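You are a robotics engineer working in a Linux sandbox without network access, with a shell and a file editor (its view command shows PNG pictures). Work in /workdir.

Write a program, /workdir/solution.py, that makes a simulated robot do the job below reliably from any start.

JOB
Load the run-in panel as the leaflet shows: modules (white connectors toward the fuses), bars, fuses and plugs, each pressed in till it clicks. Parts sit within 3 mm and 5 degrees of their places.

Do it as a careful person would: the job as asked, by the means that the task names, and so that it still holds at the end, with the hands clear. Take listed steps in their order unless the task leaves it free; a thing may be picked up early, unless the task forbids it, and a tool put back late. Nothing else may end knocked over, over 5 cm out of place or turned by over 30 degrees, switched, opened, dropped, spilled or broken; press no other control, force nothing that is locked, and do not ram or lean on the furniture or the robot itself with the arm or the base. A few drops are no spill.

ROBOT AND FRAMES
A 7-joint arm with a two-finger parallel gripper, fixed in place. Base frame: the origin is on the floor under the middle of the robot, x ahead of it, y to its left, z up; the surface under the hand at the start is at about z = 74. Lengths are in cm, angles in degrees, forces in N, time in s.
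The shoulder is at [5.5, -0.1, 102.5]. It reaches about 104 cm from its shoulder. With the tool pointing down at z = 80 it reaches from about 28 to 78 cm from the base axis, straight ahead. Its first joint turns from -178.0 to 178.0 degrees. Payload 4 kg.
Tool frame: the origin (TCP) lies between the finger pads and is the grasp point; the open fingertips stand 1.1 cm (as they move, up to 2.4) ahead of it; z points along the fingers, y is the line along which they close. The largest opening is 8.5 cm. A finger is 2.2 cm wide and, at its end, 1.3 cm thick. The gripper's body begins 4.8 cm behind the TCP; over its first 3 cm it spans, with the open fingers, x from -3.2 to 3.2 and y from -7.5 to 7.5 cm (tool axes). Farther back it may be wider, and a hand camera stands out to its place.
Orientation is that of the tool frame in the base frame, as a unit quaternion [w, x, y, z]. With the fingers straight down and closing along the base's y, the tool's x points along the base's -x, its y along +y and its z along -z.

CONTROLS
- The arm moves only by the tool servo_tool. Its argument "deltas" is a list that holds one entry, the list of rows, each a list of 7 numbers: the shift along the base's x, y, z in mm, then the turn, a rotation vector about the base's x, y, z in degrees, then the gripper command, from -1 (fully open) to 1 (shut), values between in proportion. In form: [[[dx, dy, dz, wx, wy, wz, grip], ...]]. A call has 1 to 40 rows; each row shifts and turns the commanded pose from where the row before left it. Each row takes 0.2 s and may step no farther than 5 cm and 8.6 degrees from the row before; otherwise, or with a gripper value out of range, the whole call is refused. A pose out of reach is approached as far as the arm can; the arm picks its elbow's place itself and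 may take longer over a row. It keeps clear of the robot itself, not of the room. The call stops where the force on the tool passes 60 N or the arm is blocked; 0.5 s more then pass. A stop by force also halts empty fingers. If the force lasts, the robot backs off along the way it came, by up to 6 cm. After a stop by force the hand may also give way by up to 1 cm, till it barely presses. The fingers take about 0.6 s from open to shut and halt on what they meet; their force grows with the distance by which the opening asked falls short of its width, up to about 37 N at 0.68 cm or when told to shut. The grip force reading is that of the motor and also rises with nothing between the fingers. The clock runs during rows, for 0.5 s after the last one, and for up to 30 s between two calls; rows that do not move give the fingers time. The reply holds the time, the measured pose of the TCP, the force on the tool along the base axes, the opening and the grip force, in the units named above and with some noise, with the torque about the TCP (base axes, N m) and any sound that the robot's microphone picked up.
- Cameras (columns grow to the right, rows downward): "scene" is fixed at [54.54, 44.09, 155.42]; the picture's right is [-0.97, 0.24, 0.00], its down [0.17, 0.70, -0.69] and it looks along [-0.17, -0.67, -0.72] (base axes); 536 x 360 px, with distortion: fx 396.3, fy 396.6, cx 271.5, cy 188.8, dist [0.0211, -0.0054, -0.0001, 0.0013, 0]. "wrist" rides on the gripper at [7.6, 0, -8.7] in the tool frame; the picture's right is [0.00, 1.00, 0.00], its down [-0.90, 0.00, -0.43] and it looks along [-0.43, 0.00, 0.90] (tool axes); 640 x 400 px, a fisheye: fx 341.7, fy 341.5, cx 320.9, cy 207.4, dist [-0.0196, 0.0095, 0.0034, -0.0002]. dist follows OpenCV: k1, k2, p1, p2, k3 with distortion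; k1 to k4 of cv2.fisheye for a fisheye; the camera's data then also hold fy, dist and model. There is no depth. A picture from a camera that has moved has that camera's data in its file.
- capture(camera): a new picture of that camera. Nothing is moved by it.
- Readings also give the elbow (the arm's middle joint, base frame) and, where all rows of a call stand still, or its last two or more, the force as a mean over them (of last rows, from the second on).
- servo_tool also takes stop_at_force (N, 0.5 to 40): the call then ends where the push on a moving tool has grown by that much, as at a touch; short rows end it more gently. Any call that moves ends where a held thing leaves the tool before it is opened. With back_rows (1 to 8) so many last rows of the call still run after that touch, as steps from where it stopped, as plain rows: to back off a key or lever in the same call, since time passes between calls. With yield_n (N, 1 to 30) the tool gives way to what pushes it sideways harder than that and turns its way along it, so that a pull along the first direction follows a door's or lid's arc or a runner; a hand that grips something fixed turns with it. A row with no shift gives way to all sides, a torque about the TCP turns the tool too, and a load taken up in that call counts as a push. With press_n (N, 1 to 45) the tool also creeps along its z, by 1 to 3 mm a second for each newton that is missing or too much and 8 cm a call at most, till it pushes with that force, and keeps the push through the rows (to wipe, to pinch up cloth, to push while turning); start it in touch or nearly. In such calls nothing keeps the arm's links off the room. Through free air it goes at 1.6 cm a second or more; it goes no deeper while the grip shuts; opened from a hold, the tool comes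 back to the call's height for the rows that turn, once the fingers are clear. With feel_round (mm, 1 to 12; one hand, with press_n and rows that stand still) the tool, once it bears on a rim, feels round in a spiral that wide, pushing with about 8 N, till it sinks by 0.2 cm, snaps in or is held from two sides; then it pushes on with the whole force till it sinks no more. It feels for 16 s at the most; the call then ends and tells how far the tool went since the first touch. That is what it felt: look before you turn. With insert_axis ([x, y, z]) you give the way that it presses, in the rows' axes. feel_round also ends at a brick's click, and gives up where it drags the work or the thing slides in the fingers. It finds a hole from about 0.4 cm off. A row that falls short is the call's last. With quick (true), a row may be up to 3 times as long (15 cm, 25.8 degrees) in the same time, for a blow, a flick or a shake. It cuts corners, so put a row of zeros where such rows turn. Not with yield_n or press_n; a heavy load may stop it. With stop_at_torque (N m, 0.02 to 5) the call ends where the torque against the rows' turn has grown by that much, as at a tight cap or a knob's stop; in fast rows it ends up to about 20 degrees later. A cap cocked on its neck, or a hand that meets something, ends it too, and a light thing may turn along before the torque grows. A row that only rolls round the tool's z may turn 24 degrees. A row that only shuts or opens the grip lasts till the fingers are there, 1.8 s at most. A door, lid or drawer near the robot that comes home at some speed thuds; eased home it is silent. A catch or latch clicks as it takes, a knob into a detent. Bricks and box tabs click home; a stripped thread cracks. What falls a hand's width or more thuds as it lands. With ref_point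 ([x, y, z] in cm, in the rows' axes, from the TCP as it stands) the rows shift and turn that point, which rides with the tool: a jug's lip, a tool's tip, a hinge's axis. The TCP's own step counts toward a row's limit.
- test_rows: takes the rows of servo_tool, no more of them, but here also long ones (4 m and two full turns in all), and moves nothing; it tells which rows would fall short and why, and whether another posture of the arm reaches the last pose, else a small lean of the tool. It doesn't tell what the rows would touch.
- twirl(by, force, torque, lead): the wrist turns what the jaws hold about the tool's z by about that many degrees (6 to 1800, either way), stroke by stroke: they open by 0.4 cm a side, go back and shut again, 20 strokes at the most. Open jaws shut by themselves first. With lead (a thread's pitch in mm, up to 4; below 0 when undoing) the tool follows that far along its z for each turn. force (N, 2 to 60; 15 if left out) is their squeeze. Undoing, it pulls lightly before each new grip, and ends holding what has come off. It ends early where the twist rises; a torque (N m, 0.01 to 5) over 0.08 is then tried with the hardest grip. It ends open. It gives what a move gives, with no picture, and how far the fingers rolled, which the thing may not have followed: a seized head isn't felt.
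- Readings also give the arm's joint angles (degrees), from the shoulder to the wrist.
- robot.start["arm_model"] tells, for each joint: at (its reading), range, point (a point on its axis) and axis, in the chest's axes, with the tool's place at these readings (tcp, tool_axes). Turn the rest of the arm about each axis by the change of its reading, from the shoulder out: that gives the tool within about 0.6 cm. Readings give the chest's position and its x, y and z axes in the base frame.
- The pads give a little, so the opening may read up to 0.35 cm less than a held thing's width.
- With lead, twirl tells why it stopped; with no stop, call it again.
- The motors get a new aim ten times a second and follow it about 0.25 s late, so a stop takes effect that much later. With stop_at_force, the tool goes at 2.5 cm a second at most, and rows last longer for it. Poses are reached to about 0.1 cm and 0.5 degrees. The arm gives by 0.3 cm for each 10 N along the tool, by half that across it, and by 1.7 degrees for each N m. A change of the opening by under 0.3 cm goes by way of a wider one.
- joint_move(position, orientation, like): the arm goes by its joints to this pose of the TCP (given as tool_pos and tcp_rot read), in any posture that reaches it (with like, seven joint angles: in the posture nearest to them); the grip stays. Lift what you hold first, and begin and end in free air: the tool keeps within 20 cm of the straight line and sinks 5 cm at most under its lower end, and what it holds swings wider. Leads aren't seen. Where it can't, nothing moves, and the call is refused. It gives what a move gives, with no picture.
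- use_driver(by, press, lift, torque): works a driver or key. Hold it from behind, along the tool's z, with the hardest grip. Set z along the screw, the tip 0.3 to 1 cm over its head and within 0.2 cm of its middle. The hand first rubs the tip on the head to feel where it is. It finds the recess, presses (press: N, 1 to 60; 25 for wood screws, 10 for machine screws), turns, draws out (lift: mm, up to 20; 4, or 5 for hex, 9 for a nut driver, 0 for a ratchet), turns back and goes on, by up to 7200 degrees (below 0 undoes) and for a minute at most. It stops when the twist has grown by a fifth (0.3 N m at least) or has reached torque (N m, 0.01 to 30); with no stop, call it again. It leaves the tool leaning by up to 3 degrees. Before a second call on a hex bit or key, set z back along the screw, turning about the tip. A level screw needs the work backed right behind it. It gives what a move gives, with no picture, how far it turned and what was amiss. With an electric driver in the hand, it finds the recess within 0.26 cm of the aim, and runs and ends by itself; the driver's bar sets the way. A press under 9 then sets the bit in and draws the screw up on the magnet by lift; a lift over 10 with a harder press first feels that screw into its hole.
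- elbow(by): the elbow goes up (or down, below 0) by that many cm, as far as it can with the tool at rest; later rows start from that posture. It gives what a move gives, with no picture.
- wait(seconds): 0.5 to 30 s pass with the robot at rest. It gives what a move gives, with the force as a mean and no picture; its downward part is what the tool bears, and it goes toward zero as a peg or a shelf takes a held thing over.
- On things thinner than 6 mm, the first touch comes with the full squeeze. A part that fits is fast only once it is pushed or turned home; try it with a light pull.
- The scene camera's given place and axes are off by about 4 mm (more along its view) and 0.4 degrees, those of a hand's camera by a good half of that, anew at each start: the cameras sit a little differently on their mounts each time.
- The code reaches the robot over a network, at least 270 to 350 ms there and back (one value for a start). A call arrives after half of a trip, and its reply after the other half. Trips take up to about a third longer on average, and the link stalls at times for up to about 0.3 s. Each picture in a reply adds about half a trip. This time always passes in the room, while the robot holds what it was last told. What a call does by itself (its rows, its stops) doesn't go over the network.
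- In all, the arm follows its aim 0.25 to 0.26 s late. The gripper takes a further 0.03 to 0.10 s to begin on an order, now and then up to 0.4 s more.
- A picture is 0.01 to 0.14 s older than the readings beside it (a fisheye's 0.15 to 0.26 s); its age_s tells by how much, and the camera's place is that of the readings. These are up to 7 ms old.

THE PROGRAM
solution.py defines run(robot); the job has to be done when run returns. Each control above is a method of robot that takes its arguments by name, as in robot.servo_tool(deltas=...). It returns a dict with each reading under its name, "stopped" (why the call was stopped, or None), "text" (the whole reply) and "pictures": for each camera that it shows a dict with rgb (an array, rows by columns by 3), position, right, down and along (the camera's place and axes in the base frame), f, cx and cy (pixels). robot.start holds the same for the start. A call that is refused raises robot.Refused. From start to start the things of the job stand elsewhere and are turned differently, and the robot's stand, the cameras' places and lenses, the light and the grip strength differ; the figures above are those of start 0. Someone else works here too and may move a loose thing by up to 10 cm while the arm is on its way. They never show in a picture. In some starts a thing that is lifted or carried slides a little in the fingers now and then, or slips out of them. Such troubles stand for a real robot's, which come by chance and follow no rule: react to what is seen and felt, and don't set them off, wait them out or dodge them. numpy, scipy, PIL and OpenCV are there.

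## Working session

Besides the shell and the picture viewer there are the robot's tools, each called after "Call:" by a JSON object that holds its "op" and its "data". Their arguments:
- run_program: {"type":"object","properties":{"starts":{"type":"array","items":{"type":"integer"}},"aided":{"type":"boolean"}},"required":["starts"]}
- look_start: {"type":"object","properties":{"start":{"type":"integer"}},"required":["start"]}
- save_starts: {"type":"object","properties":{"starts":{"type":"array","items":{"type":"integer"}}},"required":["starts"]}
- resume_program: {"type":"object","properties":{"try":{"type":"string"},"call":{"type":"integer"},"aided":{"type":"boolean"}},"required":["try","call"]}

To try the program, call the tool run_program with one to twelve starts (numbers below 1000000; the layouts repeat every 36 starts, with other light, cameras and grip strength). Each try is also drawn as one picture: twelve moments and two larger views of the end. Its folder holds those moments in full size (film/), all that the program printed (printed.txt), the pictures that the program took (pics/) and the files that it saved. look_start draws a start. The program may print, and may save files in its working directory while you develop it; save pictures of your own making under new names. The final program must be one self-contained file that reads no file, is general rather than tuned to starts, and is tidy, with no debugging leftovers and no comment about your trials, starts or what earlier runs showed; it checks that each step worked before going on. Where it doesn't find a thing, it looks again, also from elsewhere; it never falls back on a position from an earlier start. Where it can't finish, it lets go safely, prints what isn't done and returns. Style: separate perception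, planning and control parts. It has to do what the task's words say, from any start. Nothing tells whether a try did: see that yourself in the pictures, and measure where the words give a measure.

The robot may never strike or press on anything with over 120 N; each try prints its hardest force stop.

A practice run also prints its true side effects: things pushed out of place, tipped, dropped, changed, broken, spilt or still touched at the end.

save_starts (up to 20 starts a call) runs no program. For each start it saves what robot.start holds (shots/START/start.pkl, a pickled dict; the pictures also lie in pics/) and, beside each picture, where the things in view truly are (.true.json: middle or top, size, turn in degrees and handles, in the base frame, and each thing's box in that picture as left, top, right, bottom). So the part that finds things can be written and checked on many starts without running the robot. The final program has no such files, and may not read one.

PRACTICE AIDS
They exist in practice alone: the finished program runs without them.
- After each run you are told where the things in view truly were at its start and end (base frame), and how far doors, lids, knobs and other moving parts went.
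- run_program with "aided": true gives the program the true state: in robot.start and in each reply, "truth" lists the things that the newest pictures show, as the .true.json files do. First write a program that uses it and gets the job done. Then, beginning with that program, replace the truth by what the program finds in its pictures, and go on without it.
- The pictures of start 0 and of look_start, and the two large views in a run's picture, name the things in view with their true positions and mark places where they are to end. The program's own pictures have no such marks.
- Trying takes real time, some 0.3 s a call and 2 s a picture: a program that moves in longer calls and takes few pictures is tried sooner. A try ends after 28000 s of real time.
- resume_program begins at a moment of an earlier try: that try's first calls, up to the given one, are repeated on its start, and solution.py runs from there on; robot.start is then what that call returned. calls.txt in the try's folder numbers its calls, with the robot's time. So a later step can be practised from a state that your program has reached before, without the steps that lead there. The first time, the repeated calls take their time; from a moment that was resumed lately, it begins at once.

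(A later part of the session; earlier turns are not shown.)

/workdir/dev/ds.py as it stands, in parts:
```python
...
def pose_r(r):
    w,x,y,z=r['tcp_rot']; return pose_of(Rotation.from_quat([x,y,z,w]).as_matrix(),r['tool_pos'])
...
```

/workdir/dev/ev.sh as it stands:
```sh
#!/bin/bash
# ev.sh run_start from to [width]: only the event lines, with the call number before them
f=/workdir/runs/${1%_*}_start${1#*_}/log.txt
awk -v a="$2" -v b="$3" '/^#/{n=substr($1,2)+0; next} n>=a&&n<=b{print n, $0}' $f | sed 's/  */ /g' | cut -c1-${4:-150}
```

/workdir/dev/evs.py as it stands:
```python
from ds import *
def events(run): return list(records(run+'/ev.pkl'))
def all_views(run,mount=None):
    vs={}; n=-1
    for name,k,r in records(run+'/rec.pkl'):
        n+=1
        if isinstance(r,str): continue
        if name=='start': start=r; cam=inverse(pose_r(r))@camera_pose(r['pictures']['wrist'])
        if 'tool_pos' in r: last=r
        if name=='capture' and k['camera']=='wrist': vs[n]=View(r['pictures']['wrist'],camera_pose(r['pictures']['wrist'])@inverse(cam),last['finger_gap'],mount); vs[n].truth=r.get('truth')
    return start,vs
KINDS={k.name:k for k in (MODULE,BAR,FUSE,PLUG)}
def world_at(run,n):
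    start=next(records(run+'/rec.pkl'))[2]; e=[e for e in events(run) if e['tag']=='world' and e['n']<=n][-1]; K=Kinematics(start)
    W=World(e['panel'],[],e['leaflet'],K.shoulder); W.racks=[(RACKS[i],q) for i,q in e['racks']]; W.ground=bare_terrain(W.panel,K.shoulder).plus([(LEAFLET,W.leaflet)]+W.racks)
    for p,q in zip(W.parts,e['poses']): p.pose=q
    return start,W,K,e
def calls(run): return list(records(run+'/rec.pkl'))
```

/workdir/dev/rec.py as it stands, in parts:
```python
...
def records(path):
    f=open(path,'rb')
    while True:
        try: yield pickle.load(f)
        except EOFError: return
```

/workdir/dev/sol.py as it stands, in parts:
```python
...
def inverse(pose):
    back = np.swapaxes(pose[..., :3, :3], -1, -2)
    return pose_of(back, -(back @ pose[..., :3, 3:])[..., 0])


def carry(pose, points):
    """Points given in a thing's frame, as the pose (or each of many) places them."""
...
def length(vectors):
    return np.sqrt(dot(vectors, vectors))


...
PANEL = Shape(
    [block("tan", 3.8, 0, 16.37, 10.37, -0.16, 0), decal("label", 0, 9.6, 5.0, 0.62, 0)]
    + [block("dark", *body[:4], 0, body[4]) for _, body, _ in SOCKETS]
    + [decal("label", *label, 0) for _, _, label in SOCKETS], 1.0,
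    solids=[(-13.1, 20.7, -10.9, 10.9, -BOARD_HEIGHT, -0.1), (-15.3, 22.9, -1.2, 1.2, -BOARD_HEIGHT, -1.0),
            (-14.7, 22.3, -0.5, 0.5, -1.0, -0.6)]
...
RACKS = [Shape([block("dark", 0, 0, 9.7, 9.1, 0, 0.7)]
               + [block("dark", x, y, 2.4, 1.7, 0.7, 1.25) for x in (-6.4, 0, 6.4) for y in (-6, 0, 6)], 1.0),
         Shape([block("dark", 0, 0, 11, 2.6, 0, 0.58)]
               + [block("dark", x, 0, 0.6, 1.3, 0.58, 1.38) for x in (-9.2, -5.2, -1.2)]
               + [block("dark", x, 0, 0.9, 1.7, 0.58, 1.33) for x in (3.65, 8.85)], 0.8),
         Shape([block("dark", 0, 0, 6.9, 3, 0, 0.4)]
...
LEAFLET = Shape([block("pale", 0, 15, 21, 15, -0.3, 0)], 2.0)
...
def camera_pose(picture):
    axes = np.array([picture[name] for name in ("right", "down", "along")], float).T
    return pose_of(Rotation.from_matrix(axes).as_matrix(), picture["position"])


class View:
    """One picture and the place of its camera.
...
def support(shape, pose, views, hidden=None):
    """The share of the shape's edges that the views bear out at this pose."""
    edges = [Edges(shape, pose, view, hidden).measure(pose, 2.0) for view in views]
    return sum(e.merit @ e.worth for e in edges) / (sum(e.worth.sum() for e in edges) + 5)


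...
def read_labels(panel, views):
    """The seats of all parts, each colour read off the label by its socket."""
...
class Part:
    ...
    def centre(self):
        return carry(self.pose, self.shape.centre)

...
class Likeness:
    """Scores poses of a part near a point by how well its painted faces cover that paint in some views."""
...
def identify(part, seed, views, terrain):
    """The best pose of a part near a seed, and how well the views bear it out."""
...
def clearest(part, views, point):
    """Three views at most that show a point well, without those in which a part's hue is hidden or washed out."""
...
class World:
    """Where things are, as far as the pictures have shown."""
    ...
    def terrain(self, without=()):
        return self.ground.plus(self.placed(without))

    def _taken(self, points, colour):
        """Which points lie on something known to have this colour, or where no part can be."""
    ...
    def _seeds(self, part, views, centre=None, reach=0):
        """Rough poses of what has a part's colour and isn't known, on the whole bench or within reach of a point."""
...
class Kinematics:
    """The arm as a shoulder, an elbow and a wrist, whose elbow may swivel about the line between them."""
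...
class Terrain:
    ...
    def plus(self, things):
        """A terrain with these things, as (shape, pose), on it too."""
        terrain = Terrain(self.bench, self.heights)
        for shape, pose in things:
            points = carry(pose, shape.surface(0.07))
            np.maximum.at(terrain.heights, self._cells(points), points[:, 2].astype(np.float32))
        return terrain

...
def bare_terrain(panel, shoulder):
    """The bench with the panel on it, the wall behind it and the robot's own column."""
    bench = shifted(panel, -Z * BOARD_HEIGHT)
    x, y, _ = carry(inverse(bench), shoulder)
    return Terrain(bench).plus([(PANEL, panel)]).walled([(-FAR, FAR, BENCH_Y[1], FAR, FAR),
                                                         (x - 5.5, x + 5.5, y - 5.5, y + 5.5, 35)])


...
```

View /workdir/v/a.png

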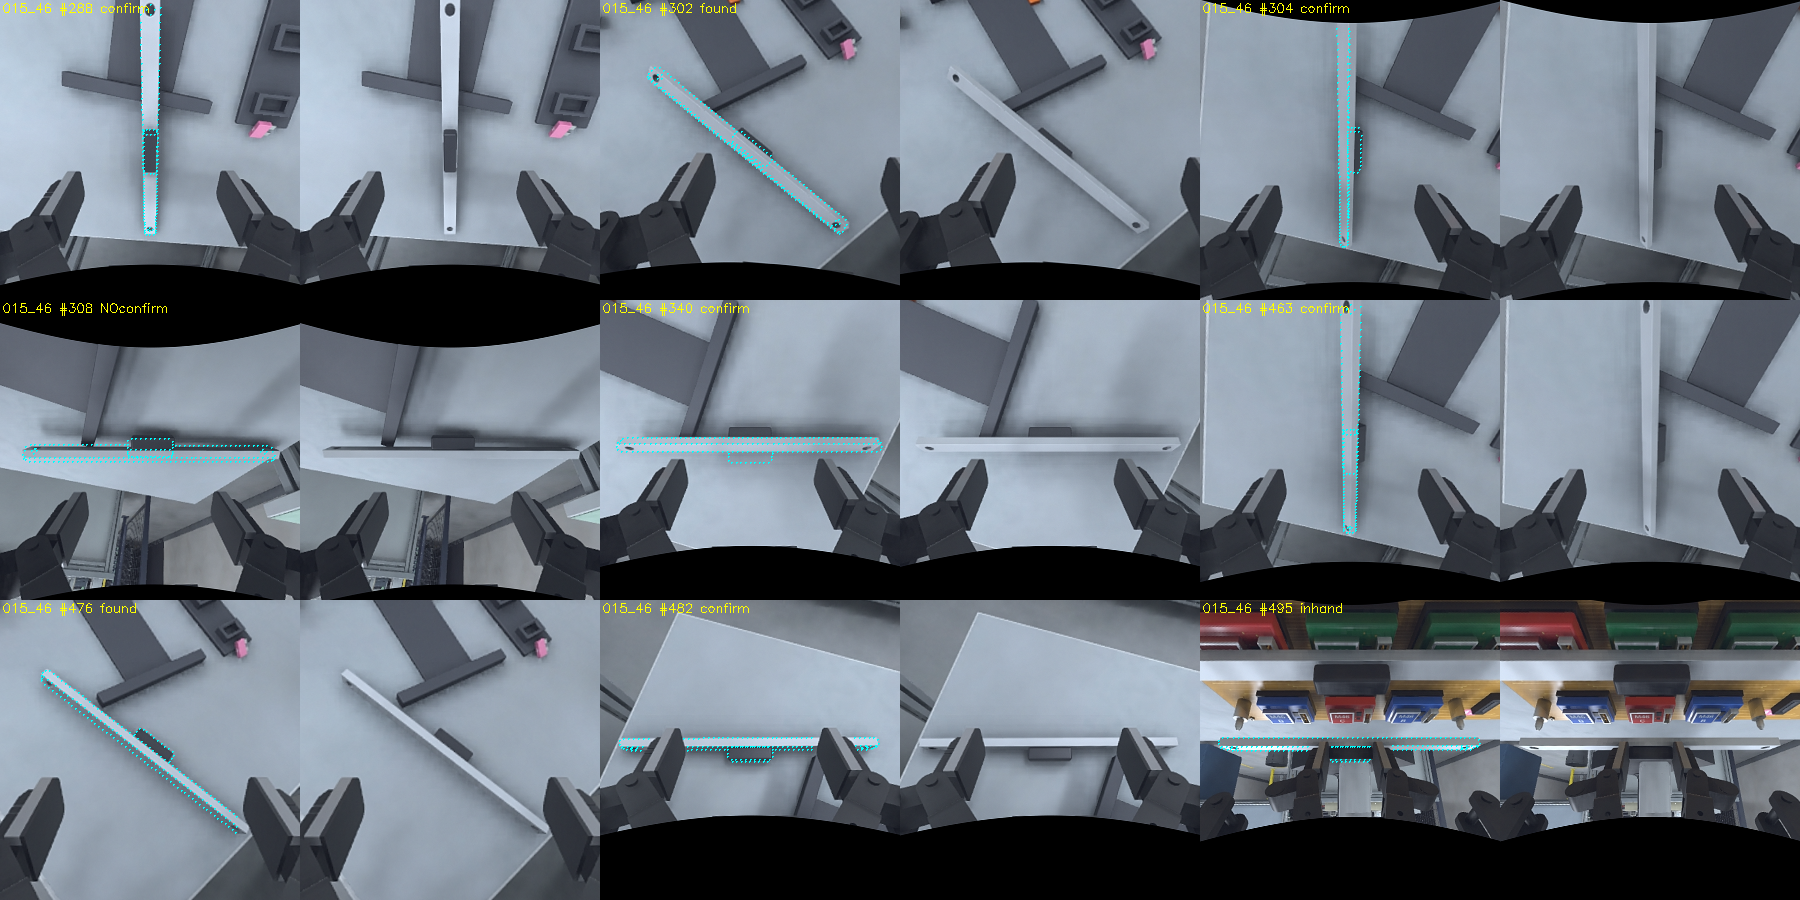

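```bash
cd /workdir && cat > dev/t51.py <<'E'
"""candidates for a colour in the first survey, with share and likeness: colour runs..."""
from evs import *
cols=sys.argv[1].split(',')
for r in sys.argv[2:]:
    run=glob.glob(f'runs/{r.split("_")[0]}_start{r.split("_")[1]}')[0]; ev=events(run); e=[x for x in ev if x['tag']=='world'][0]; M=[x for x in ev if x['tag']!='world'][0]['mount']
    vs=[]; truth={}
    for n,(name,k,x) in enumerate(records(run+'/rec.pkl')):
        if n>e['n']: break
        if isinstance(x,str): continue
        if name=='start': cam=inverse(pose_r(x))@camera_pose(x['pictures']['wrist']); st=x
        if name=='capture': vs.append(View(x['pictures']['wrist'],camera_pose(x['pictures']['wrist'])@inverse(cam),8.5,M))
        for t in x.get('truth') or []: truth[(t['name'],tuple(t['centre']))]=t
    cl=support(PANEL,e['panel'],vs[:6])
    W=World(e['panel'],read_labels(e['panel'],vs[:6]),e['leaflet'],Kinematics(st).shoulder,cl)
    W.racks=[(RACKS[i],q) for i,q in e['racks']]; W.ground=bare_terrain(W.panel,W.shoulder).plus([(LEAFLET,W.leaflet)]+W.racks)
    for col in cols:
        for p,q in zip(W.parts,e['poses']): p.pose=q if p.colour!=col else None
        m=[p for p in W.parts if p.colour==col][0]; T=W.terrain(); o=[]
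        tr=[np.array(c) for (nm,c) in truth if nm==dict(white='loopback plug',yellow='supply link').get(col,'fuse')]
        for i,seed in enumerate(itertools.islice(W._seeds(m,vs),7)):
            pl=seed[:3,3]
            if W._taken(pl[None],col)[0]: continue
            v3=clearest(m,vs,pl); pose,sh=identify(m,seed,v3,T)
            if pose is None or sh<0.5*W.likely: continue
            c=carry(pose,m.shape.centre); lk=Likeness(m,v3,pl)(pose[None])[0]
            tag='?' if not tr else 'T' if min(length(t-c) for t in tr)<1.5 else 'F'
            o.append(f'{tag}{i}({carry(inverse(W.panel),c)[0]:.0f},{carry(inverse(W.panel),c)[1]:.0f}) s{sh/cl:.2f} l{lk:.2f}')
        print(r,col,f'cl{cl:.2f}',' | '.join(o),flush=True)
E
R=$(ls runs | grep -E '^01[345]' | sed 's/_start/_/'); set -- $R; echo $#; (OMP_NUM_THREADS=1 python3 dev/t51.py white,yellow $(echo $R | cut -d' ' -f1-13) > v/o1.txt 2>&1 &  OMP_NUM_THREADS=1 python3 dev/t51.py white,yellow $(echo $R | cut -d' ' -f14-) > v/o2.txt 2>&1; wait); cat v/o1.txt v/o2.txt | sort -k2,2 -s | cut -c1-170
```

```text
27
013_28 white cl0.58 ?0(42,18) s1.22 l0.78 | ?1(63,-18) s0.66 l0.11 | ?2(-54,-19) s0.45 l0.24 | ?3(-43,-19) s0.66 l0.24 | ?4(63,-17) s0.65 l0.07 | ?6(-52,-18) s0.56 l0.18
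013_29 white cl0.56 ?0(24,-2) s1.08 l0.75 | ?1(63,-18) s0.66 l0.07 | ?2(-54,-19) s0.47 l0.11 | ?3(2,25) s0.47 l0.17 | ?4(-3,24) s0.50 l0.26 | ?5(0,24) s0.52 l0.27 | ?6(-5
013_30 white cl0.57 T0(39,20) s1.06 l0.32 | F2(5,25) s0.75 l-0.33 | F6(-1,25) s0.36 l0.19
013_31 white cl0.62 ?0(17,16) s1.05 l0.28 | ?1(-5,24) s0.68 l0.25 | ?3(-3,24) s0.58 l0.16 | ?4(-9,24) s0.59 l0.39 | ?6(3,25) s0.70 l0.04
013_32 white cl0.60 ?0(6,21) s1.05 l0.21 | ?1(-3,28) s0.52 l0.80 | ?2(8,26) s0.48 l0.19 | ?3(14,27) s0.60 l0.24 | ?4(-2,27) s0.53 l0.60 | ?6(6,27) s0.78 l0.30
013_33 white cl0.59 ?0(6,20) s0.89 l0.25 | ?1(63,-18) s0.68 l0.03
013_34 white cl0.62 ?0(25,-5) s1.08 l0.33 | ?1(1,27) s0.55 l0.44 | ?2(4,27) s0.72 l0.18 | ?3(10,29) s0.46 l0.57 | ?4(-0,28) s0.57 l0.78 | ?6(-4,27) s0.39 l0.25
013_35 white cl0.58 ?1(35,-14) s0.91 l0.32
013_7 white cl0.59 T0(34,4) s1.03 l0.58 | F1(63,-18) s0.66 l0.10 | F2(1,21) s0.62 l0.65 | F3(6,22) s0.53 l0.47 | F5(8,23) s0.55 l0.42 | F6(63,-16) s0.61 l-0.21
014_1 white cl0.54 T0(25,-6) s1.04 l0.27 | F1(10,22) s0.58 l0.24 | F2(9,22) s0.52 l0.28 | F3(7,22) s0.67 l0.53 | F4(16,21) s0.56 l0.02
014_11 white cl0.60 ?0(63,-18) s0.52 l0.16 | ?1(-55,-17) s0.51 l0.09 | ?3(36,21) s0.94 l0.31 | ?4(62,-18) s0.59 l0.20 | ?5(-54,-19) s0.55 l0.16 | ?6(63,-18) s0.77 l0.22
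014_27 white cl0.50 ?0(3,27) s0.64 l0.60 | ?1(30,-17) s1.15 l0.26 | ?3(4,26) s0.79 l0.22 | ?4(3,26) s0.81 l0.46 | ?5(62,-19) s0.67 l0.09 | ?6(9,25) s0.98 l0.14
014_28 white cl0.58 ?0(42,18) s1.13 l0.78 | ?1(63,-18) s0.65 l0.12 | ?3(-54,-19) s0.55 l0.23 | ?4(63,-17) s0.51 l-0.11 | ?5(-43,-19) s0.53 l-0.14 | ?6(-51,-19) s0.67 l0.1
014_29 white cl0.56 ?0(24,-2) s1.11 l0.76 | ?1(63,-18) s0.75 l0.07 | ?2(2,25) s0.47 l0.17 | ?3(-55,-19) s0.45 l0.06 | ?4(-2,24) s0.71 l0.16 | ?5(0,24) s0.59 l0.28 | ?6(-6
014_30 white cl0.57 T0(39,20) s1.09 l0.32 | F1(63,-18) s0.72 l0.04 | F2(-7,25) s0.44 l0.43 | F3(-4,25) s0.45 l0.29 | F4(5,24) s0.47 l-0.20 | F5(-8,25) s0.46 l0.34
014_35 white cl0.58 ?1(35,-14) s0.82 l0.22 | ?6(-2,24) s0.53 l0.24
014_53 white cl0.59 ?0(17,-15) s1.01 l0.28 | ?1(-0,22) s0.52 l0.60 | ?2(1,22) s0.58 l0.48 | ?5(63,-13) s0.55 l0.03
014_7 white cl0.60 T0(34,4) s1.01 l0.58 | F1(62,-18) s0.63 l-0.07 | F2(3,21) s0.61 l0.69 | F3(6,21) s0.48 l0.37 | F4(9,21) s0.61 l0.04 | F5(1,22) s0.48 l0.56
015_11 white cl0.60 ?0(63,-18) s0.51 l0.10 | ?3(-56,-15) s0.60 l0.13 | ?4(36,21) s0.91 l0.32 | ?5(-56,-17) s0.47 l0.31 | ?6(62,-18) s0.72 l0.16
015_27 white cl0.50 ?0(3,27) s0.63 l0.68 | ?1(30,-17) s1.04 l0.28 | ?2(5,25) s0.83 l0.24 | ?4(8,25) s0.97 l0.15 | ?5(3,26) s0.66 l0.08
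015_36 white cl0.63 ?0(44,-18) s0.63 l0.28 | ?1(63,-17) s0.53 l0.05 | ?2(43,-19) s0.37 l0.34 | ?3(-54,-19) s0.46 l0.14 | ?4(46,-19) s0.45 l0.00 | ?5(-0,27) s0.46 l0.61 | 
015_38 white cl0.57 F0(-55,-15) s0.58 l0.21 | F1(-55,-12) s0.50 l0.01 | F2(-56,-18) s0.36 l0.10 | F3(-55,-9) s0.65 l0.03 | T4(22,-15) s0.88 l0.27 | F5(-55,-6) s0.63 l-0.0
015_39 white cl0.63 ?0(15,-18) s0.97 l0.23 | ?1(-55,-18) s0.66 l-0.07 | ?2(-21,-19) s0.63 l0.17 | ?3(-25,-19) s0.57 l-0.20 | ?4(-53,-19) s0.62 l-0.22 | ?5(-27,-19) s0.59 
015_41 white cl0.61 ?1(42,-18) s0.34 l0.38 | ?2(45,-19) s0.51 l0.46 | ?3(63,-18) s0.56 l0.12 | ?4(-53,-19) s0.72 l0.23 | ?6(41,-19) s0.34 l0.39
015_44 white cl0.57 F0(-56,-19) s0.77 l0.50 | T1(36,-17) s0.92 l0.37 | F3(4,23) s0.49 l0.23 | F4(-3,24) s0.31 l0.62 | F5(61,-18) s0.46 l0.10 | F6(43,-18) s0.47 l0.04
015_45 white cl0.61 T2(11,-16) s0.82 l0.20 | F5(7,26) s0.67 l0.23 | F6(4,26) s0.67 l0.29
015_46 white cl0.64 F0(1,23) s0.40 l0.36 | F1(4,23) s0.49 l0.34 | T2(32,-12) s0.89 l0.24 | F4(-2,23) s0.47 l0.43 | F5(-5,23) s0.61 l0.29 | F6(-7,22) s0.62 l0.02
013_28 yellow cl0.58 T0(38,-13) s0.88 l0.79 | F1(-29,-6) s0.60 l0.30 | F2(-31,-6) s0.60 l0.31 | F3(-26,-7) s0.69 l0.18 | T4(38,-13) s0.87 l0.78 | T5(38,-13) s0.75 l0.97
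013_29 yellow cl0.56 T0(18,-15) s1.10 l0.90 | F1(-29,-6) s0.62 l0.32 | F2(-30,-6) s0.49 l0.14 | T3(18,-15) s0.89 l0.86 | F4(-27,-7) s0.74 l0.33 | T5(18,-15) s1.06 l0.85 |
013_30 yellow cl0.57 T0(30,17) s1.00 l0.81 | T2(30,17) s0.92 l0.88 | T4(30,17) s0.89 l0.74
013_31 yellow cl0.62 T0(11,15) s1.09 l0.83 | F1(-28,-9) s0.62 l0.32 | F2(-30,-9) s0.68 l0.28 | F3(-27,-8) s0.43 l0.16 | F4(10,14) s0.65 l1.16 | T5(11,15) s1.08 l0.97 | T6
013_32 yellow cl0.60 T0(53,7) s0.69 l0.97 | F1(-29,-6) s0.56 l0.28 | F2(-31,-6) s0.67 l0.30 | T4(53,7) s0.90 l0.96 | T5(54,7) s0.94 l0.95
013_33 yellow cl0.59 T0(32,5) s0.93 l0.86 | F1(-27,-6) s0.62 l0.33 | F2(-29,-6) s0.63 l0.32 | T3(32,5) s0.94 l0.85 | F4(-30,-7) s0.72 l0.32 | F5(-26,-7) s0.44 l0.23
013_34 yellow cl0.62 T0(15,20) s0.99 l0.79 | F1(-29,-6) s0.55 l0.30 | F2(-29,-7) s0.40 l0.18 | F3(16,18) s0.78 l1.09 | T5(15,20) s1.02 l0.93 | F6(14,19) s0.60 l0.58
013_35 yellow cl0.58 T0(24,10) s1.01 l0.73 | T1(24,10) s0.94 l0.71 | F3(27,12) s0.72 l0.53
013_7 yellow cl0.59 T0(27,6) s1.05 l0.77 | F1(-27,-5) s0.62 l0.30 | F2(-29,-5) s0.52 l0.19 | T3(27,6) s0.48 l0.72 | F4(-31,-6) s0.56 l0.19 | F5(-25,-6) s0.36 l0.13 | F6(2
014_1 yellow cl0.54 T0(51,-8) s1.00 l0.54 | F1(-27,-6) s0.72 l0.32 | F2(-28,-6) s0.58 l0.22 | F3(-25,-6) s0.64 l0.11 | T4(51,-8) s1.05 l0.65 | F5(-31,-7) s0.80 l0.31
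014_11 yellow cl0.60 T0(35,16) s1.02 l0.66 | F1(-29,-6) s0.59 l0.30 | F2(-30,-6) s0.57 l0.20 | F3(-27,-6) s0.52 l0.19 | F4(33,15) s0.64 l0.84 | T6(35,16) s0.83 l0.86
014_27 yellow cl0.50 T0(46,15) s1.05 l0.71 | F1(-30,-6) s0.72 l0.31 | F2(-31,-6) s0.59 l0.20 | F3(-27,-6) s0.91 l0.14 | T4(45,14) s0.96 l0.76
014_28 yellow cl0.58 T0(38,-13) s0.88 l0.82 | F1(-29,-6) s0.63 l0.28 | F2(-31,-6) s0.68 l0.31 | F3(-26,-7) s0.72 l0.19 | T4(38,-13) s0.62 l0.97 | T5(38,-13) s0.72 l0.97
014_29 yellow cl0.56 T0(18,-15) s1.14 l0.91 | F1(-29,-6) s0.68 l0.27 | F2(-30,-7) s0.49 l0.21 | T3(18,-15) s0.95 l0.87 | F4(-27,-7) s0.78 l0.34 | T5(18,-15) s0.48 l0.66 |
014_30 yellow cl0.57 T0(30,17) s0.98 l0.80 | T2(30,17) s0.93 l0.88 | T4(30,17) s0.89 l0.74
014_35 yellow cl0.58 T0(24,10) s1.03 l0.75 | F1(23,10) s0.84 l0.65 | F3(27,11) s0.77 l0.53
014_53 yellow cl0.59 T0(17,18) s1.20 l0.73 | F1(-29,-6) s0.60 l0.29 | F2(-31,-7) s0.62 l0.22 | F3(-27,-6) s0.75 l0.28 | T4(17,18) s0.74 l1.12 | T5(17,18) s1.07 l0.94 | F6
014_7 yellow cl0.60 T0(27,6) s1.03 l0.76 | F1(-27,-5) s0.62 l0.29 | F2(-28,-5) s0.63 l0.23 | T3(27,6) s0.55 l0.77 | F4(-30,-5) s0.78 l0.34 | T5(26,6) s0.75 l0.64
015_11 yellow cl0.60 T0(35,16) s1.03 l0.66 | F1(-29,-6) s0.66 l0.26 | F2(-29,-7) s0.65 l0.32 | F3(-27,-6) s0.44 l0.20 | F4(37,16) s0.86 l0.97 | F5(33,15) s0.70 l0.80
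015_27 yellow cl0.50 T0(46,15) s0.91 l0.98 | F1(-29,-6) s0.69 l0.30 | F2(-31,-7) s0.70 l0.20 | F4(45,13) s0.67 l0.88
015_36 yellow cl0.63 T0(33,16) s1.13 l0.76 | F1(-29,-6) s0.52 l0.28 | F2(-30,-7) s0.58 l0.27 | F3(-27,-6) s0.53 l0.08 | T4(33,16) s0.97 l0.86 | F5(35,17) s0.84 l0.92
015_38 yellow cl0.57 T0(30,-18) s0.54 l0.67 | F1(-28,-6) s0.49 l0.25 | F2(-29,-7) s0.65 l0.26 | F3(-27,-7) s0.63 l0.32 | F5(33,-18) s0.69 l0.63 | F6(28,-16) s0.90 l0.63
015_39 yellow cl0.63 T0(54,13) s0.69 l0.97 | F1(-28,-6) s0.59 l0.30 | F2(-27,-6) s0.54 l0.11 | F3(-31,-6) s0.67 l0.30 | T4(54,12) s0.76 l0.74 | F5(57,13) s0.63 l0.48
015_41 yellow cl0.61 T0(21,15) s1.08 l0.67 | F1(-29,-6) s0.59 l0.30 | F2(-27,-6) s0.59 l0.22 | F3(-31,-7) s0.50 l0.23 | F4(22,17) s0.90 l0.50 | T5(21,15) s0.89 l0.90 | F6
015_44 yellow cl0.57 T0(45,-13) s0.49 l0.83 | F1(-29,-6) s0.54 l0.29 | F2(-27,-6) s0.47 l0.19 | F3(-31,-6) s0.58 l0.14 | T4(45,-13) s0.91 l0.88 | T5(45,-13) s0.80 l1.04 |
015_45 yellow cl0.61 T0(28,-14) s1.10 l0.78 | F1(-29,-6) s0.56 l0.28 | F2(-29,-6) s0.48 l0.23 | F3(-31,-7) s0.75 l0.20 | T4(28,-15) s0.38 l0.80 | T5(28,-14) s0.47 l0.65 |
015_46 yellow cl0.64 T0(42,24) s1.04 l0.59 | F1(-29,-6) s0.59 l0.28 | F2(-27,-6) s0.55 l0.20 | F3(-31,-6) s0.70 l0.28 | F4(40,23) s0.83 l0.59
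```

```bash
cd /workdir && cat > dev/t52.py <<'E'
"""likeness and share of the parts that the first survey found"""
from evs import *
from collections import defaultdict
D=defaultdict(list)
for r in sys.argv[1:]:
    run=glob.glob(f'runs/{r.split("_")[0]}_start{r.split("_")[1]}')[0]; ev=events(run); e=[x for x in ev if x['tag']=='world'][0]; M=[x for x in ev if x['tag']!='world'][0]['mount']
    vs=[]
    for n,(name,k,x) in enumerate(records(run+'/rec.pkl')):
        if n>e['n']: break
        if isinstance(x,str): continue
        if name=='start': cam=inverse(pose_r(x))@camera_pose(x['pictures']['wrist']); st=x
        if name=='capture': vs.append(View(x['pictures']['wrist'],camera_pose(x['pictures']['wrist'])@inverse(cam),8.5,M))
    cl=support(PANEL,e['panel'],vs[:6])
    W=World(e['panel'],[],e['leaflet'],Kinematics(st).shoulder,cl)
    for p,q in zip(W.parts,e['poses']):
        if q is None: continue
        p.pose=q; v3=clearest(p,vs,p.centre()); D[p.name].append((round(float(Likeness(p,v3,p.centre())(q[None])[0]),2),r))
for k,v in D.items(): v.sort(); print(k,v[:4],'median',v[len(v)//2][0])
E
R=$(ls runs | grep -E '^01[45]' | sed 's/_start/_/'); OMP_NUM_THREADS=1 python3 dev/t52.py $R; dev/ev.sh 015_36 440 470 200 | grep -E "SEARCH|HINT"; dev/ev.sh 015_41 0 640 250 | grep -E "white" | cut -c1-200 | tail -22
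```

```text
green module [(0.16, '014_1'), (0.35, '015_46'), (0.42, '015_45'), (0.45, '015_44')] median 0.74
blue module [(0.58, '015_39'), (0.68, '014_7'), (0.74, '014_53'), (0.76, '015_41')] median 1.01
red module [(0.55, '014_1'), (0.8, '014_27'), (0.8, '015_27'), (0.82, '015_38')] median 1.02
bar [(0.4, '015_36'), (0.44, '014_28'), (0.44, '015_39'), (0.48, '014_35')] median 0.6
pink fuse [(0.9, '014_1'), (1.0, '014_7'), (1.05, '015_44'), (1.08, '015_39')] median 1.17
orange fuse [(0.84, '014_29'), (0.96, '014_28'), (1.03, '014_30'), (1.05, '015_36')] median 1.11
purple fuse [(0.52, '014_30'), (0.74, '015_45'), (0.79, '014_28'), (0.9, '014_1')] median 1.09
white plug [(0.22, '014_35'), (0.22, '015_45'), (0.23, '015_39'), (0.23, '015_41')] median 0.28
yellow plug [(0.58, '015_46'), (0.59, '014_1'), (0.61, '015_44'), (0.62, '015_38')] median 0.75
447 SEARCH 2s [('white plug', [-53.9, -6.8, 0.4])]
455 SEARCH 3s ['LOST white plug']
560 PLAN none white plug 4.0s
560 PRINT white plug: there is no way to take it; trying again
566 SEARCH 2s [('white plug', [-56.2, -9.0, 0.1])]
566 PLAN white plug at [-56.2 -9. 0.1] -> ASIDE [-29.4 -17.3 -0. ] cost 6.4 w 3.1 spare 0.65 lean [53, 38] 7.8s
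569 CONFIRM white plug False [0. 0. 0.] [0. 0. 0.] share 0.20 up [ 0. -0. -1.] 1.1s
573 SEARCH 3s [('white plug', [-44.7, -17.8, 0.4])]
573 PLAN white plug at [-44.7 -17.8 0.4] -> ASIDE [-30. -17.4 -0. ] cost 4.9 w 3.1 spare 0.65 lean [18, 23] 6.1s
575 CONFIRM white plug False [0. 0. 0.] [0. 0. 0.] share 0.13 up [ 0.76 -0.12 -0.63] 0.2s
579 SEARCH 3s [('white plug', [-55.9, -20.2, 0.1])]
579 PLAN white plug at [-55.9 -20.2 0.1] -> ASIDE [-30.4 -17.3 -0. ] cost 6.6 w 3.1 spare 0.65 lean [52, 38] 5.9s
582 CONFIRM white plug False [0. 0. 0.] [0. 0. 0.] share 0.14 up [ 0. -0. -1.] 0.8s
586 SEARCH 1s ['LOST white plug']
602 SEARCH 6s [('white plug', [40.3, 29.6, 0.1]), ('yellow plug', [21.5, 15.3, 0.1])]
602 PLAN white plug at [40.3 29.6 0.1] -> ASIDE [55.8 7.1 -0. ] cost 6.9 w 3.1 spare 0.65 lean [38, 53] 12.3s
606 CONFIRM white plug False [0. 0. 0.] [0. 0. 0.] share 0.23 up [-0. 0. -1.] 1.0s
614 SEARCH 1s [('white plug', [40.5, 29.4, 0.1])]
614 PLAN white plug at [40.5 29.4 0.1] -> seat [18.1 -3.6 0.7] cost 1.2 w 3.1 spare 0.65 lean [15, 15] 0.8s
618 CONFIRM white plug True [ 0.1 -0.05 -0. ] [-0. 0. -1.] share 0.57 up [0. 0. 1.] 1.2s
618 PLAN white plug at [40.4 29.5 0.1] -> seat [18.1 -3.6 0.7] cost 1.0 w 3.1 spare 0.65 lean [15, 15] 0.7s
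632 INHAND white plug share 0.51 d [0.03 0.04 0. ] rot [ 0. -0. 0.]
635 INSERTED white plug [ 0.1 0.03 -0. ] [0.6 2.1 0.1] True 16
640 SITS white plug True [ 0.07 -0.04 0. ] [ 0.1 -0.1 -0.1] share 0.61
```

```bash
cd /workdir && cat src/70_reach.py; cat dev/t42.py; awk 'length>120{print FILENAME":"FNR": "length}' src/*.py; grep -n "CAMERA_AT" src/*.py | head
```

```text
# =============================================================================
# Planning: what the arm can reach, and where there is room
# =============================================================================

FAR = 500
NO_LOAD = np.zeros((0, 3))


class Kinematics:
    """The arm as a shoulder, an elbow and a wrist, whose elbow may swivel about the line between them."""

    SWIVELS = np.arange(-75.0, 76, 15)
    AMPLE = 20.0

    def __init__(self, start):
        model = start["arm_model"]
        points = np.array(model["point"] + [model["tcp"]]) + start["chest position"]
        self.shoulder = np.array([*points[0, :2], points[1, 2]])
        self.upper, self.fore, self.hand = np.linalg.norm(np.diff(points[1::2], axis=0), axis=1)
        self.limits = np.array(model["range"])

    def forward(self, joints):
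        """The tool's poses at rows of joint angles."""
        angles = joints * [1, 1, -1, 1, -1, 1, -1] + [0, 0, 0, 0, 0, 0, 180]
        upper = Rotation.from_euler("ZY", angles[:, :2], degrees=True).as_matrix()
        fore = upper @ Rotation.from_euler("ZY", angles[:, 2:4], degrees=True).as_matrix()
        tool = fore @ Rotation.from_euler("ZYZ", angles[:, 4:], degrees=True).as_matrix()
        return pose_of(tool, self.shoulder + self.upper * upper[..., 2] + self.fore * fore[..., 2]
                       + self.hand * tool[..., 2])

    def postures(self, poses):
        """Joint angles for each pose, swivel and side of the wrist, and the degrees that each has to spare."""
        wrist = (poses[:, :3, 3] - self.hand * poses[:, :3, 2] - self.shoulder)[:, None]
        cosine = ((wrist ** 2).sum(-1) - self.upper ** 2 - self.fore ** 2) / (2 * self.upper * self.fore)
        bend = np.arccos(np.clip(cosine, -1, 1))
        line = unit(wrist)
        above = unit(Z - line * line[..., 2:])
        swivel = np.radians(self.SWIVELS)[:, None]
        outward = np.cos(swivel) * above + np.sin(swivel) * np.cross(line, above)
        rise = np.arctan2(self.fore * np.sin(bend), self.upper + self.fore * np.cos(bend))[..., None]
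        upper = np.cos(rise) * line + np.sin(rise) * outward
        fore, hinge = unit(wrist - self.upper * upper), np.cross(outward, line)
        side = np.where(np.cross(Z, upper + 1e-9)[..., None, :] @ hinge[..., None] < 0, -1, 1)[..., 0, 0]
        q1, q2 = np.arctan2(side * upper[..., 1], side * upper[..., 0]), side * np.arccos(upper[..., 2])
        level = np.stack([-np.sin(q1), np.cos(q1), 0 * q1], -1)
        q3 = -np.arctan2((np.cross(level, hinge) * upper).sum(-1), (level * hinge).sum(-1))
        rest = np.stack([np.cross(hinge, fore), hinge, fore], -2) @ (poses[:, None, :3, :3] * [-1, -1, 1])
        joints = np.degrees(np.concatenate([
            np.stack([q1, q2, q3, bend + 0 * q1, -np.arctan2(flip * rest[..., 1, 2], flip * rest[..., 0, 2]),
                      flip * np.arccos(np.clip(rest[..., 2, 2], -1, 1)),
                      -np.arctan2(flip * rest[..., 2, 1], -flip * rest[..., 2, 0])], -1) for flip in (1, -1)], 1))
        slack = np.minimum(joints - self.limits[:, 0], self.limits[:, 1] - joints).min(-1)
        # An elbow or a wrist that is nearly straight can't follow a straight line.
        return joints, np.minimum(slack, np.minimum(joints[..., 3] - 14, np.abs(joints[..., 5]) - 10))

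    def nearest(self, pose, like):
        """The pose with those of its joint angles that are nearest to the given ones; None out of reach."""
        joints, slack = (each[0] for each in self.postures(pose[None]))
        best = np.argmin(np.abs(joints - like).sum(1) + 1e4 * (slack < 0))
        return (pose, joints[best]) if slack[best] >= 0 else None

    def solve(self, *path):
        """Per row of poses: joint angles for the first of the path from which the arm can follow it, and their strain.

        The strain is 0 for an easy posture, 1 close to a limit and infinite out of reach.
        """
        joints, slack = self.postures(path[0])
        for poses in path[1:]:
            later, spare = self.postures(poses)
            slack = np.where(np.abs(later - joints).max(-1) < 60, np.minimum(slack, spare), -1)
        strain = ((1 - np.minimum(slack / self.AMPLE, 1)) ** 2 + 0.3 * (np.tile(self.SWIVELS, 2) / 75) ** 2
                  + 0.3 * (joints[..., 4] / 180) ** 2)
        strain[slack < 2] = np.inf
        best = np.arange(len(joints)), strain.argmin(1)
        return joints[best], strain[best]


class Terrain:
    """The height of whatever stands at each spot of the bench and around it."""

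    CELL = 0.1
    CORNER, CELLS = np.array([-80.0, -70.0]), (1700, 1400)

    def __init__(self, bench, heights=None):
        self.bench = bench
        self.heights = np.full(self.CELLS, bench[2, 3], np.float32) if heights is None else heights.copy()
        self.widened = {0: (self.heights, 1)}

    def _cells(self, points):
        axes = self.bench[:2, :2].T / self.CELL
        origin = axes @ self.bench[:2, 3] + self.CORNER / self.CELL
        return tuple(np.clip(a * points[..., 0] + b * points[..., 1] - start, 0, count - 1).astype(np.int32)
                     for (a, b), start, count in zip(axes, origin, self.CELLS))

    def plus(self, things):
        """A terrain with these things, as (shape, pose), on it too."""
        terrain = Terrain(self.bench, self.heights)
        for shape, pose in things:
            points = carry(pose, shape.surface(0.07))
            np.maximum.at(terrain.heights, self._cells(points), points[:, 2].astype(np.float32))
        return terrain

    def walled(self, walls):
        """A terrain with these blocks, as (x0, x1, y0, y1, height) in the bench's frame, on it too."""
        terrain = Terrain(self.bench, self.heights)
        for *spans, height in walls:
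            x0, x1, y0, y1 = np.clip((np.array(spans) - self.CORNER.repeat(2)) / self.CELL, 0, 1e4).astype(int)
            part = terrain.heights[x0:x1, y0:y1]
            np.maximum(part, self.bench[2, 3] + height, out=part)
        return terrain

    def under(self, points, margin=0.0):
        """The greatest height within a margin of each point."""
        if margin not in self.widened:
            coarse = 1 if margin < 0.75 else 4
            blocks = cv2.dilate(self.heights, np.ones((coarse, coarse), np.uint8), anchor=(0, 0))[::coarse, ::coarse]
            width = 2 * round(margin / self.CELL / coarse - 0.01) + 1
            disc = cv2.getStructuringElement(cv2.MORPH_ELLIPSE, (width, width))
            self.widened[margin] = cv2.dilate(np.ascontiguousarray(blocks), disc), coarse
        heights, coarse = self.widened[margin]
        rows, columns = self._cells(points)
        return heights.take(rows // coarse * heights.shape[1] + columns // coarse)

    def hides(self, view, points):
        """Whether something stands between each point and a view's camera."""
        way = points[:, None] + unit(view.eye - points)[:, None] * np.geomspace(0.4, 12, 14)[:, None]
        return (way[..., 2] < self.under(way) - 0.1).any(1)

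    def room(self, poses, cloud, margin):
        """Per pose: the least height of a cloud's points over everything within a margin of them."""
        batches = np.array_split(poses, 1 + len(poses) * len(cloud) // 500_000)
        placed = (carry(batch, cloud) for batch in batches)
        return np.concatenate([(points[..., 2] - self.under(points, margin)).min(-1) for points in placed])

    def rise(self, points, shifts):
        """Per shift: the most that the ground under some points rises as they slide by it."""
        ways = shifts[:, None, None] * np.linspace(0, 1, 16)[:, None, None]
        ground = self.under(points + ways).max(-1)
        return np.maximum((ground - np.minimum.accumulate(ground, 1)).max(1) - 0.05, 0)

    def intrusion(self, points, shifts):
        """Per shift: by how much, on average, some points run deeper into things as they slide by it."""
        ways = shifts[:, None, None] * np.linspace(0, 1, 10)[:, None, None]
        depth = np.maximum(self.under(points + ways) - points[:, 2] - 0.05, 0).mean(-1)
        return (depth - np.minimum.accumulate(depth, 1)).max(1)

    def clearance(self, poses, cloud):
        """Per pose: about how far a cloud stays from everything, above it or beside it, up to 2.5 cm."""
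        clearance = np.full(len(poses), -np.inf)
        for margin in (2.5, 1.6, 0.8, 0.3):
            left = np.nonzero(clearance < margin)[0]
            if len(left):
                clearance[left] = np.maximum(clearance[left], np.minimum(self.room(poses[left], cloud, margin), margin))
        return clearance


def bare_terrain(panel, shoulder):
    """The bench with the panel on it, the wall behind it and the robot's own column."""
    bench = shifted(panel, -Z * BOARD_HEIGHT)
    x, y, _ = carry(inverse(bench), shoulder)
    return Terrain(bench).plus([(PANEL, panel)]).walled([(-FAR, FAR, BENCH_Y[1], FAR, FAR),
                                                         (x - 5.5, x + 5.5, y - 5.5, y + 5.5, 35)])


def wary_terrain(terrain):
    """A terrain that leaves room for parts not yet seen, and for the leaflet wherever it stands."""
    return terrain.walled([(-FAR, FAR, -FAR, FAR, 6)]
                          + [(-28, 34, y, FAR, min(27, 1.6 * (y - 14))) for y in range(16, 34, 2)])


def hand_cloud(gap, step):
    return Shape(finger_boxes(gap) + PALM_BOXES + WRIST_BOXES, 9).surface(step)


class Router:
    """Finds places to look from, and ways for the hand through free air."""

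    LEG = 70

    def __init__(self, kinematics, camera):
        self.kinematics, self.camera = kinematics, camera
        self.hand = np.vstack([hand_cloud(FULL_GAP, 2.5), Shape(finger_boxes(2), 9).surface(2.5)])

    def viewpoints(self, terrain, joints, target, distance, along=-Z, right=None):
        """Tool poses, with joint angles, whose camera looks at the target; the best first.

        The camera should look `along` a direction and have the picture's `right` near the one asked for.
        """
        leans = np.vstack([np.zeros(3)] + [lean * turn(Z * np.arange(0, 360, 30)[:, None])[:, 0] for lean in (12, 25, 40, 55)])
        axes = (turn(leans)[:, None] @ DOWN @ turn(Z * np.arange(0, 360, 20)[:, None])).reshape(-1, 3, 3)
        poses = pose_of(axes, target - distance * axes[:, :, 2]) @ inverse(self.camera)
        postures, strain = self.kinematics.solve(poses)
        cost = 3 * strain + angle_between(axes[:, :, 2], along) / 20 + np.abs(postures - joints).max(1) / 120
        if right is not None:
            cost += angle_between(axes[:, :, 0], right) / 50
        order = np.argsort(cost)[:min(250, np.isfinite(cost).sum())]
        order = order[terrain.room(poses[order], self.hand, 3.0) > 1.5] if len(order) else order
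        return [(poses[i], postures[i]) for i in order]

    def legs(self, start, end, longest):
        """The stops that part a move into legs in which no joint turns by more than so many degrees."""
        joints = np.linspace(start[1], end[1], 2 + int(np.abs(end[1] - start[1]).max() / longest))
        return list(zip(self.kinematics.forward(joints), joints))[1:-1] + [end]

    def is_clear(self, terrain, start, end, cloud):
        """Whether the hand and what it holds stay clear between two stops, on the joints' arcs and on straight lines."""
        stops, arcs, lines = [start] + self.legs(start, end, self.LEG), [], []
        for (_, first), (_, last) in zip(stops, stops[1:]):
            arc = self.kinematics.forward(np.linspace(first, last, 4 + int(np.abs(last - first).max() / 2)))
            arcs.append(arc)
            lines.append(pose_of(arc[:, :3, :3], np.linspace(arc[0, :3, 3], arc[-1, :3, 3], len(arc))))
        arc, line = np.vstack(arcs), np.vstack(lines)
        errors = np.linspace((start[0] - arc[0])[:3, 3], (end[0] - arc[-1])[:3, 3], len(arc))
        room = np.minimum(*(terrain.clearance(shifted(poses, errors), cloud) for poses in (arc, line)))
        # Close to a stop in a tight place it is enough that it gets no tighter.
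        way = np.r_[0, np.cumsum(length(np.diff(arc[:, :3, 3], axis=0)) + 15 * length(np.diff(arc[:, :3, 0], axis=0)))]
        needs = [max(room[i], 0.5) - 0.15 + 0.15 * np.maximum(np.abs(way - way[i]) - 2, 0) for i in (0, -1)]
        return (room > np.minimum(2.0, np.minimum(*needs))).all()

    def _exits(self, terrain, stop, hub, cloud):
        """Ways from a stop up and toward the hub, as their lengths and their stops."""
        yield 0, [stop]
        inward = (hub - stop[0])[:3, 3] * [1, 1, 0]
        for up, toward in ((2.5, 0), (5, 0), (10, 0), (16, 0), (24, 0), (8, 12), (16, 15), (16, 30), (25, 25)):
            shifts = [Z * up] if not toward else [Z * 4, Z * up + unit(inward) * min(toward, length(inward))]
            stops = [self.kinematics.nearest(shifted(stop[0], shift), stop[1]) for shift in shifts]
            if None not in stops and (not toward or self.is_clear(terrain, *stops, cloud)):
                yield up + toward, [stop] + stops

    def routes(self, terrain, start, goal, load):
        """Ways from a start to a goal as lists of stops, each a pose and its joint angles; the shortest first."""
        cloud = np.vstack([self.hand, load])
        if self.is_clear(terrain, start, goal, cloud):
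            yield [goal]
        outward = unit((terrain.bench[:3, 3] - self.kinematics.shoulder) * [1, 1, 0])
        hub = pose_of(DOWN @ turn(Z * (-90 - heading(outward))), self.kinematics.shoulder + 42 * outward + 3 * Z)
        pairs = itertools.product(*(self._exits(terrain, stop, hub, cloud) for stop in (start, goal)))
        pairs = sorted(pairs, key=lambda pair: pair[0][0] + pair[1][0])[1:]
        for by_hub, ((_, first), (_, last)) in itertools.product((False, True), pairs):
            middle = first[-1:] + [self.kinematics.nearest(hub, (first[-1][1] + last[-1][1]) / 2)] * by_hub + last[-1:]
            if None not in middle and all(self.is_clear(terrain, *leg, cloud) for leg in zip(middle, middle[1:])):
                yield first[1:] + middle[1:-1] + last[::-1]


"""re-run confirm for events: run:n"""
from evs import *
ims=[]
for a in sys.argv[1:]:
    r,ns=a.split(':'); run=glob.glob(f'runs/{r.split("_")[0]}_start{r.split("_")[1]}')[0]; ev=[e for e in events(run) if e['tag']!='world' and e['n']]; _,vs=all_views(run,ev[0]['mount'])
    for n in map(int,ns.split(',')):
        e=[e for e in ev if e['n']<=n][-1]; st,W,K,w=world_at(run,e['n']-1)
        p=min((p for p in W.parts if p.colour==e['colour'] and p.pose is not None),key=lambda p:length(p.pose[:3,3]-e['pose'][:3,3])); prior=p.pose
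        f=[x for x in ev if x['tag']=='found' and x['n']<e['n'] and x['colour']==p.colour and length(x['pose'][:3,3]-prior[:3,3])<1]
        old=[v for k,v in vs.items() if (abs(k-f[-1]['n'])<5 and k<e['n'] if f else k<=37)]
        p.views=clearest(p,old,p.centre())[:2]; use=[vs[e['n']]]+p.views
        ok=W.confirm(p,vs[e['n']]); T=W.terrain([p])
        for tag,q in (('prior',prior),('old',e['pose']),('new',p.pose)):
            print(r,n,tag,ok,'up',q[2,:3].round(2),'room',T.room(q[None],p.shape.outline,0).round(2),'share',[round(support(p.shape,q,[v],T.hides),2) for v in use])
        ims+=[label(draw(v,[(p.shape,e['pose'],(255,0,0)),(p.shape,p.pose)],size=5+p.shape.radius,n=280),f'{r} {n}') for v in use]; ims+=[ims[-1]*0]*(3-len(use))
tile(ims,6,'v/a.png')
src/10_geometry.py:54: 124
src/30_view.py:140: 121
src/40_fit.py:52: 124
src/50_fixtures.py:135: 126
src/60_parts.py:101: 127
src/60_parts.py:148: 124
src/60_parts.py:215: 121
src/65_world.py:16: 125
src/65_world.py:107: 121
src/70_reach.py:189: 127
src/70_reach.py:206: 121
src/75_grasps.py:129: 127
src/75_grasps.py:243: 125
src/75_grasps.py:253: 125
src/75_grasps.py:287: 121
src/80_arm.py:49: 124
src/85_scout.py:45: 122
src/20_models.py:188:CAMERA_AT = np.array([7.6, 0, -8.7])
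```

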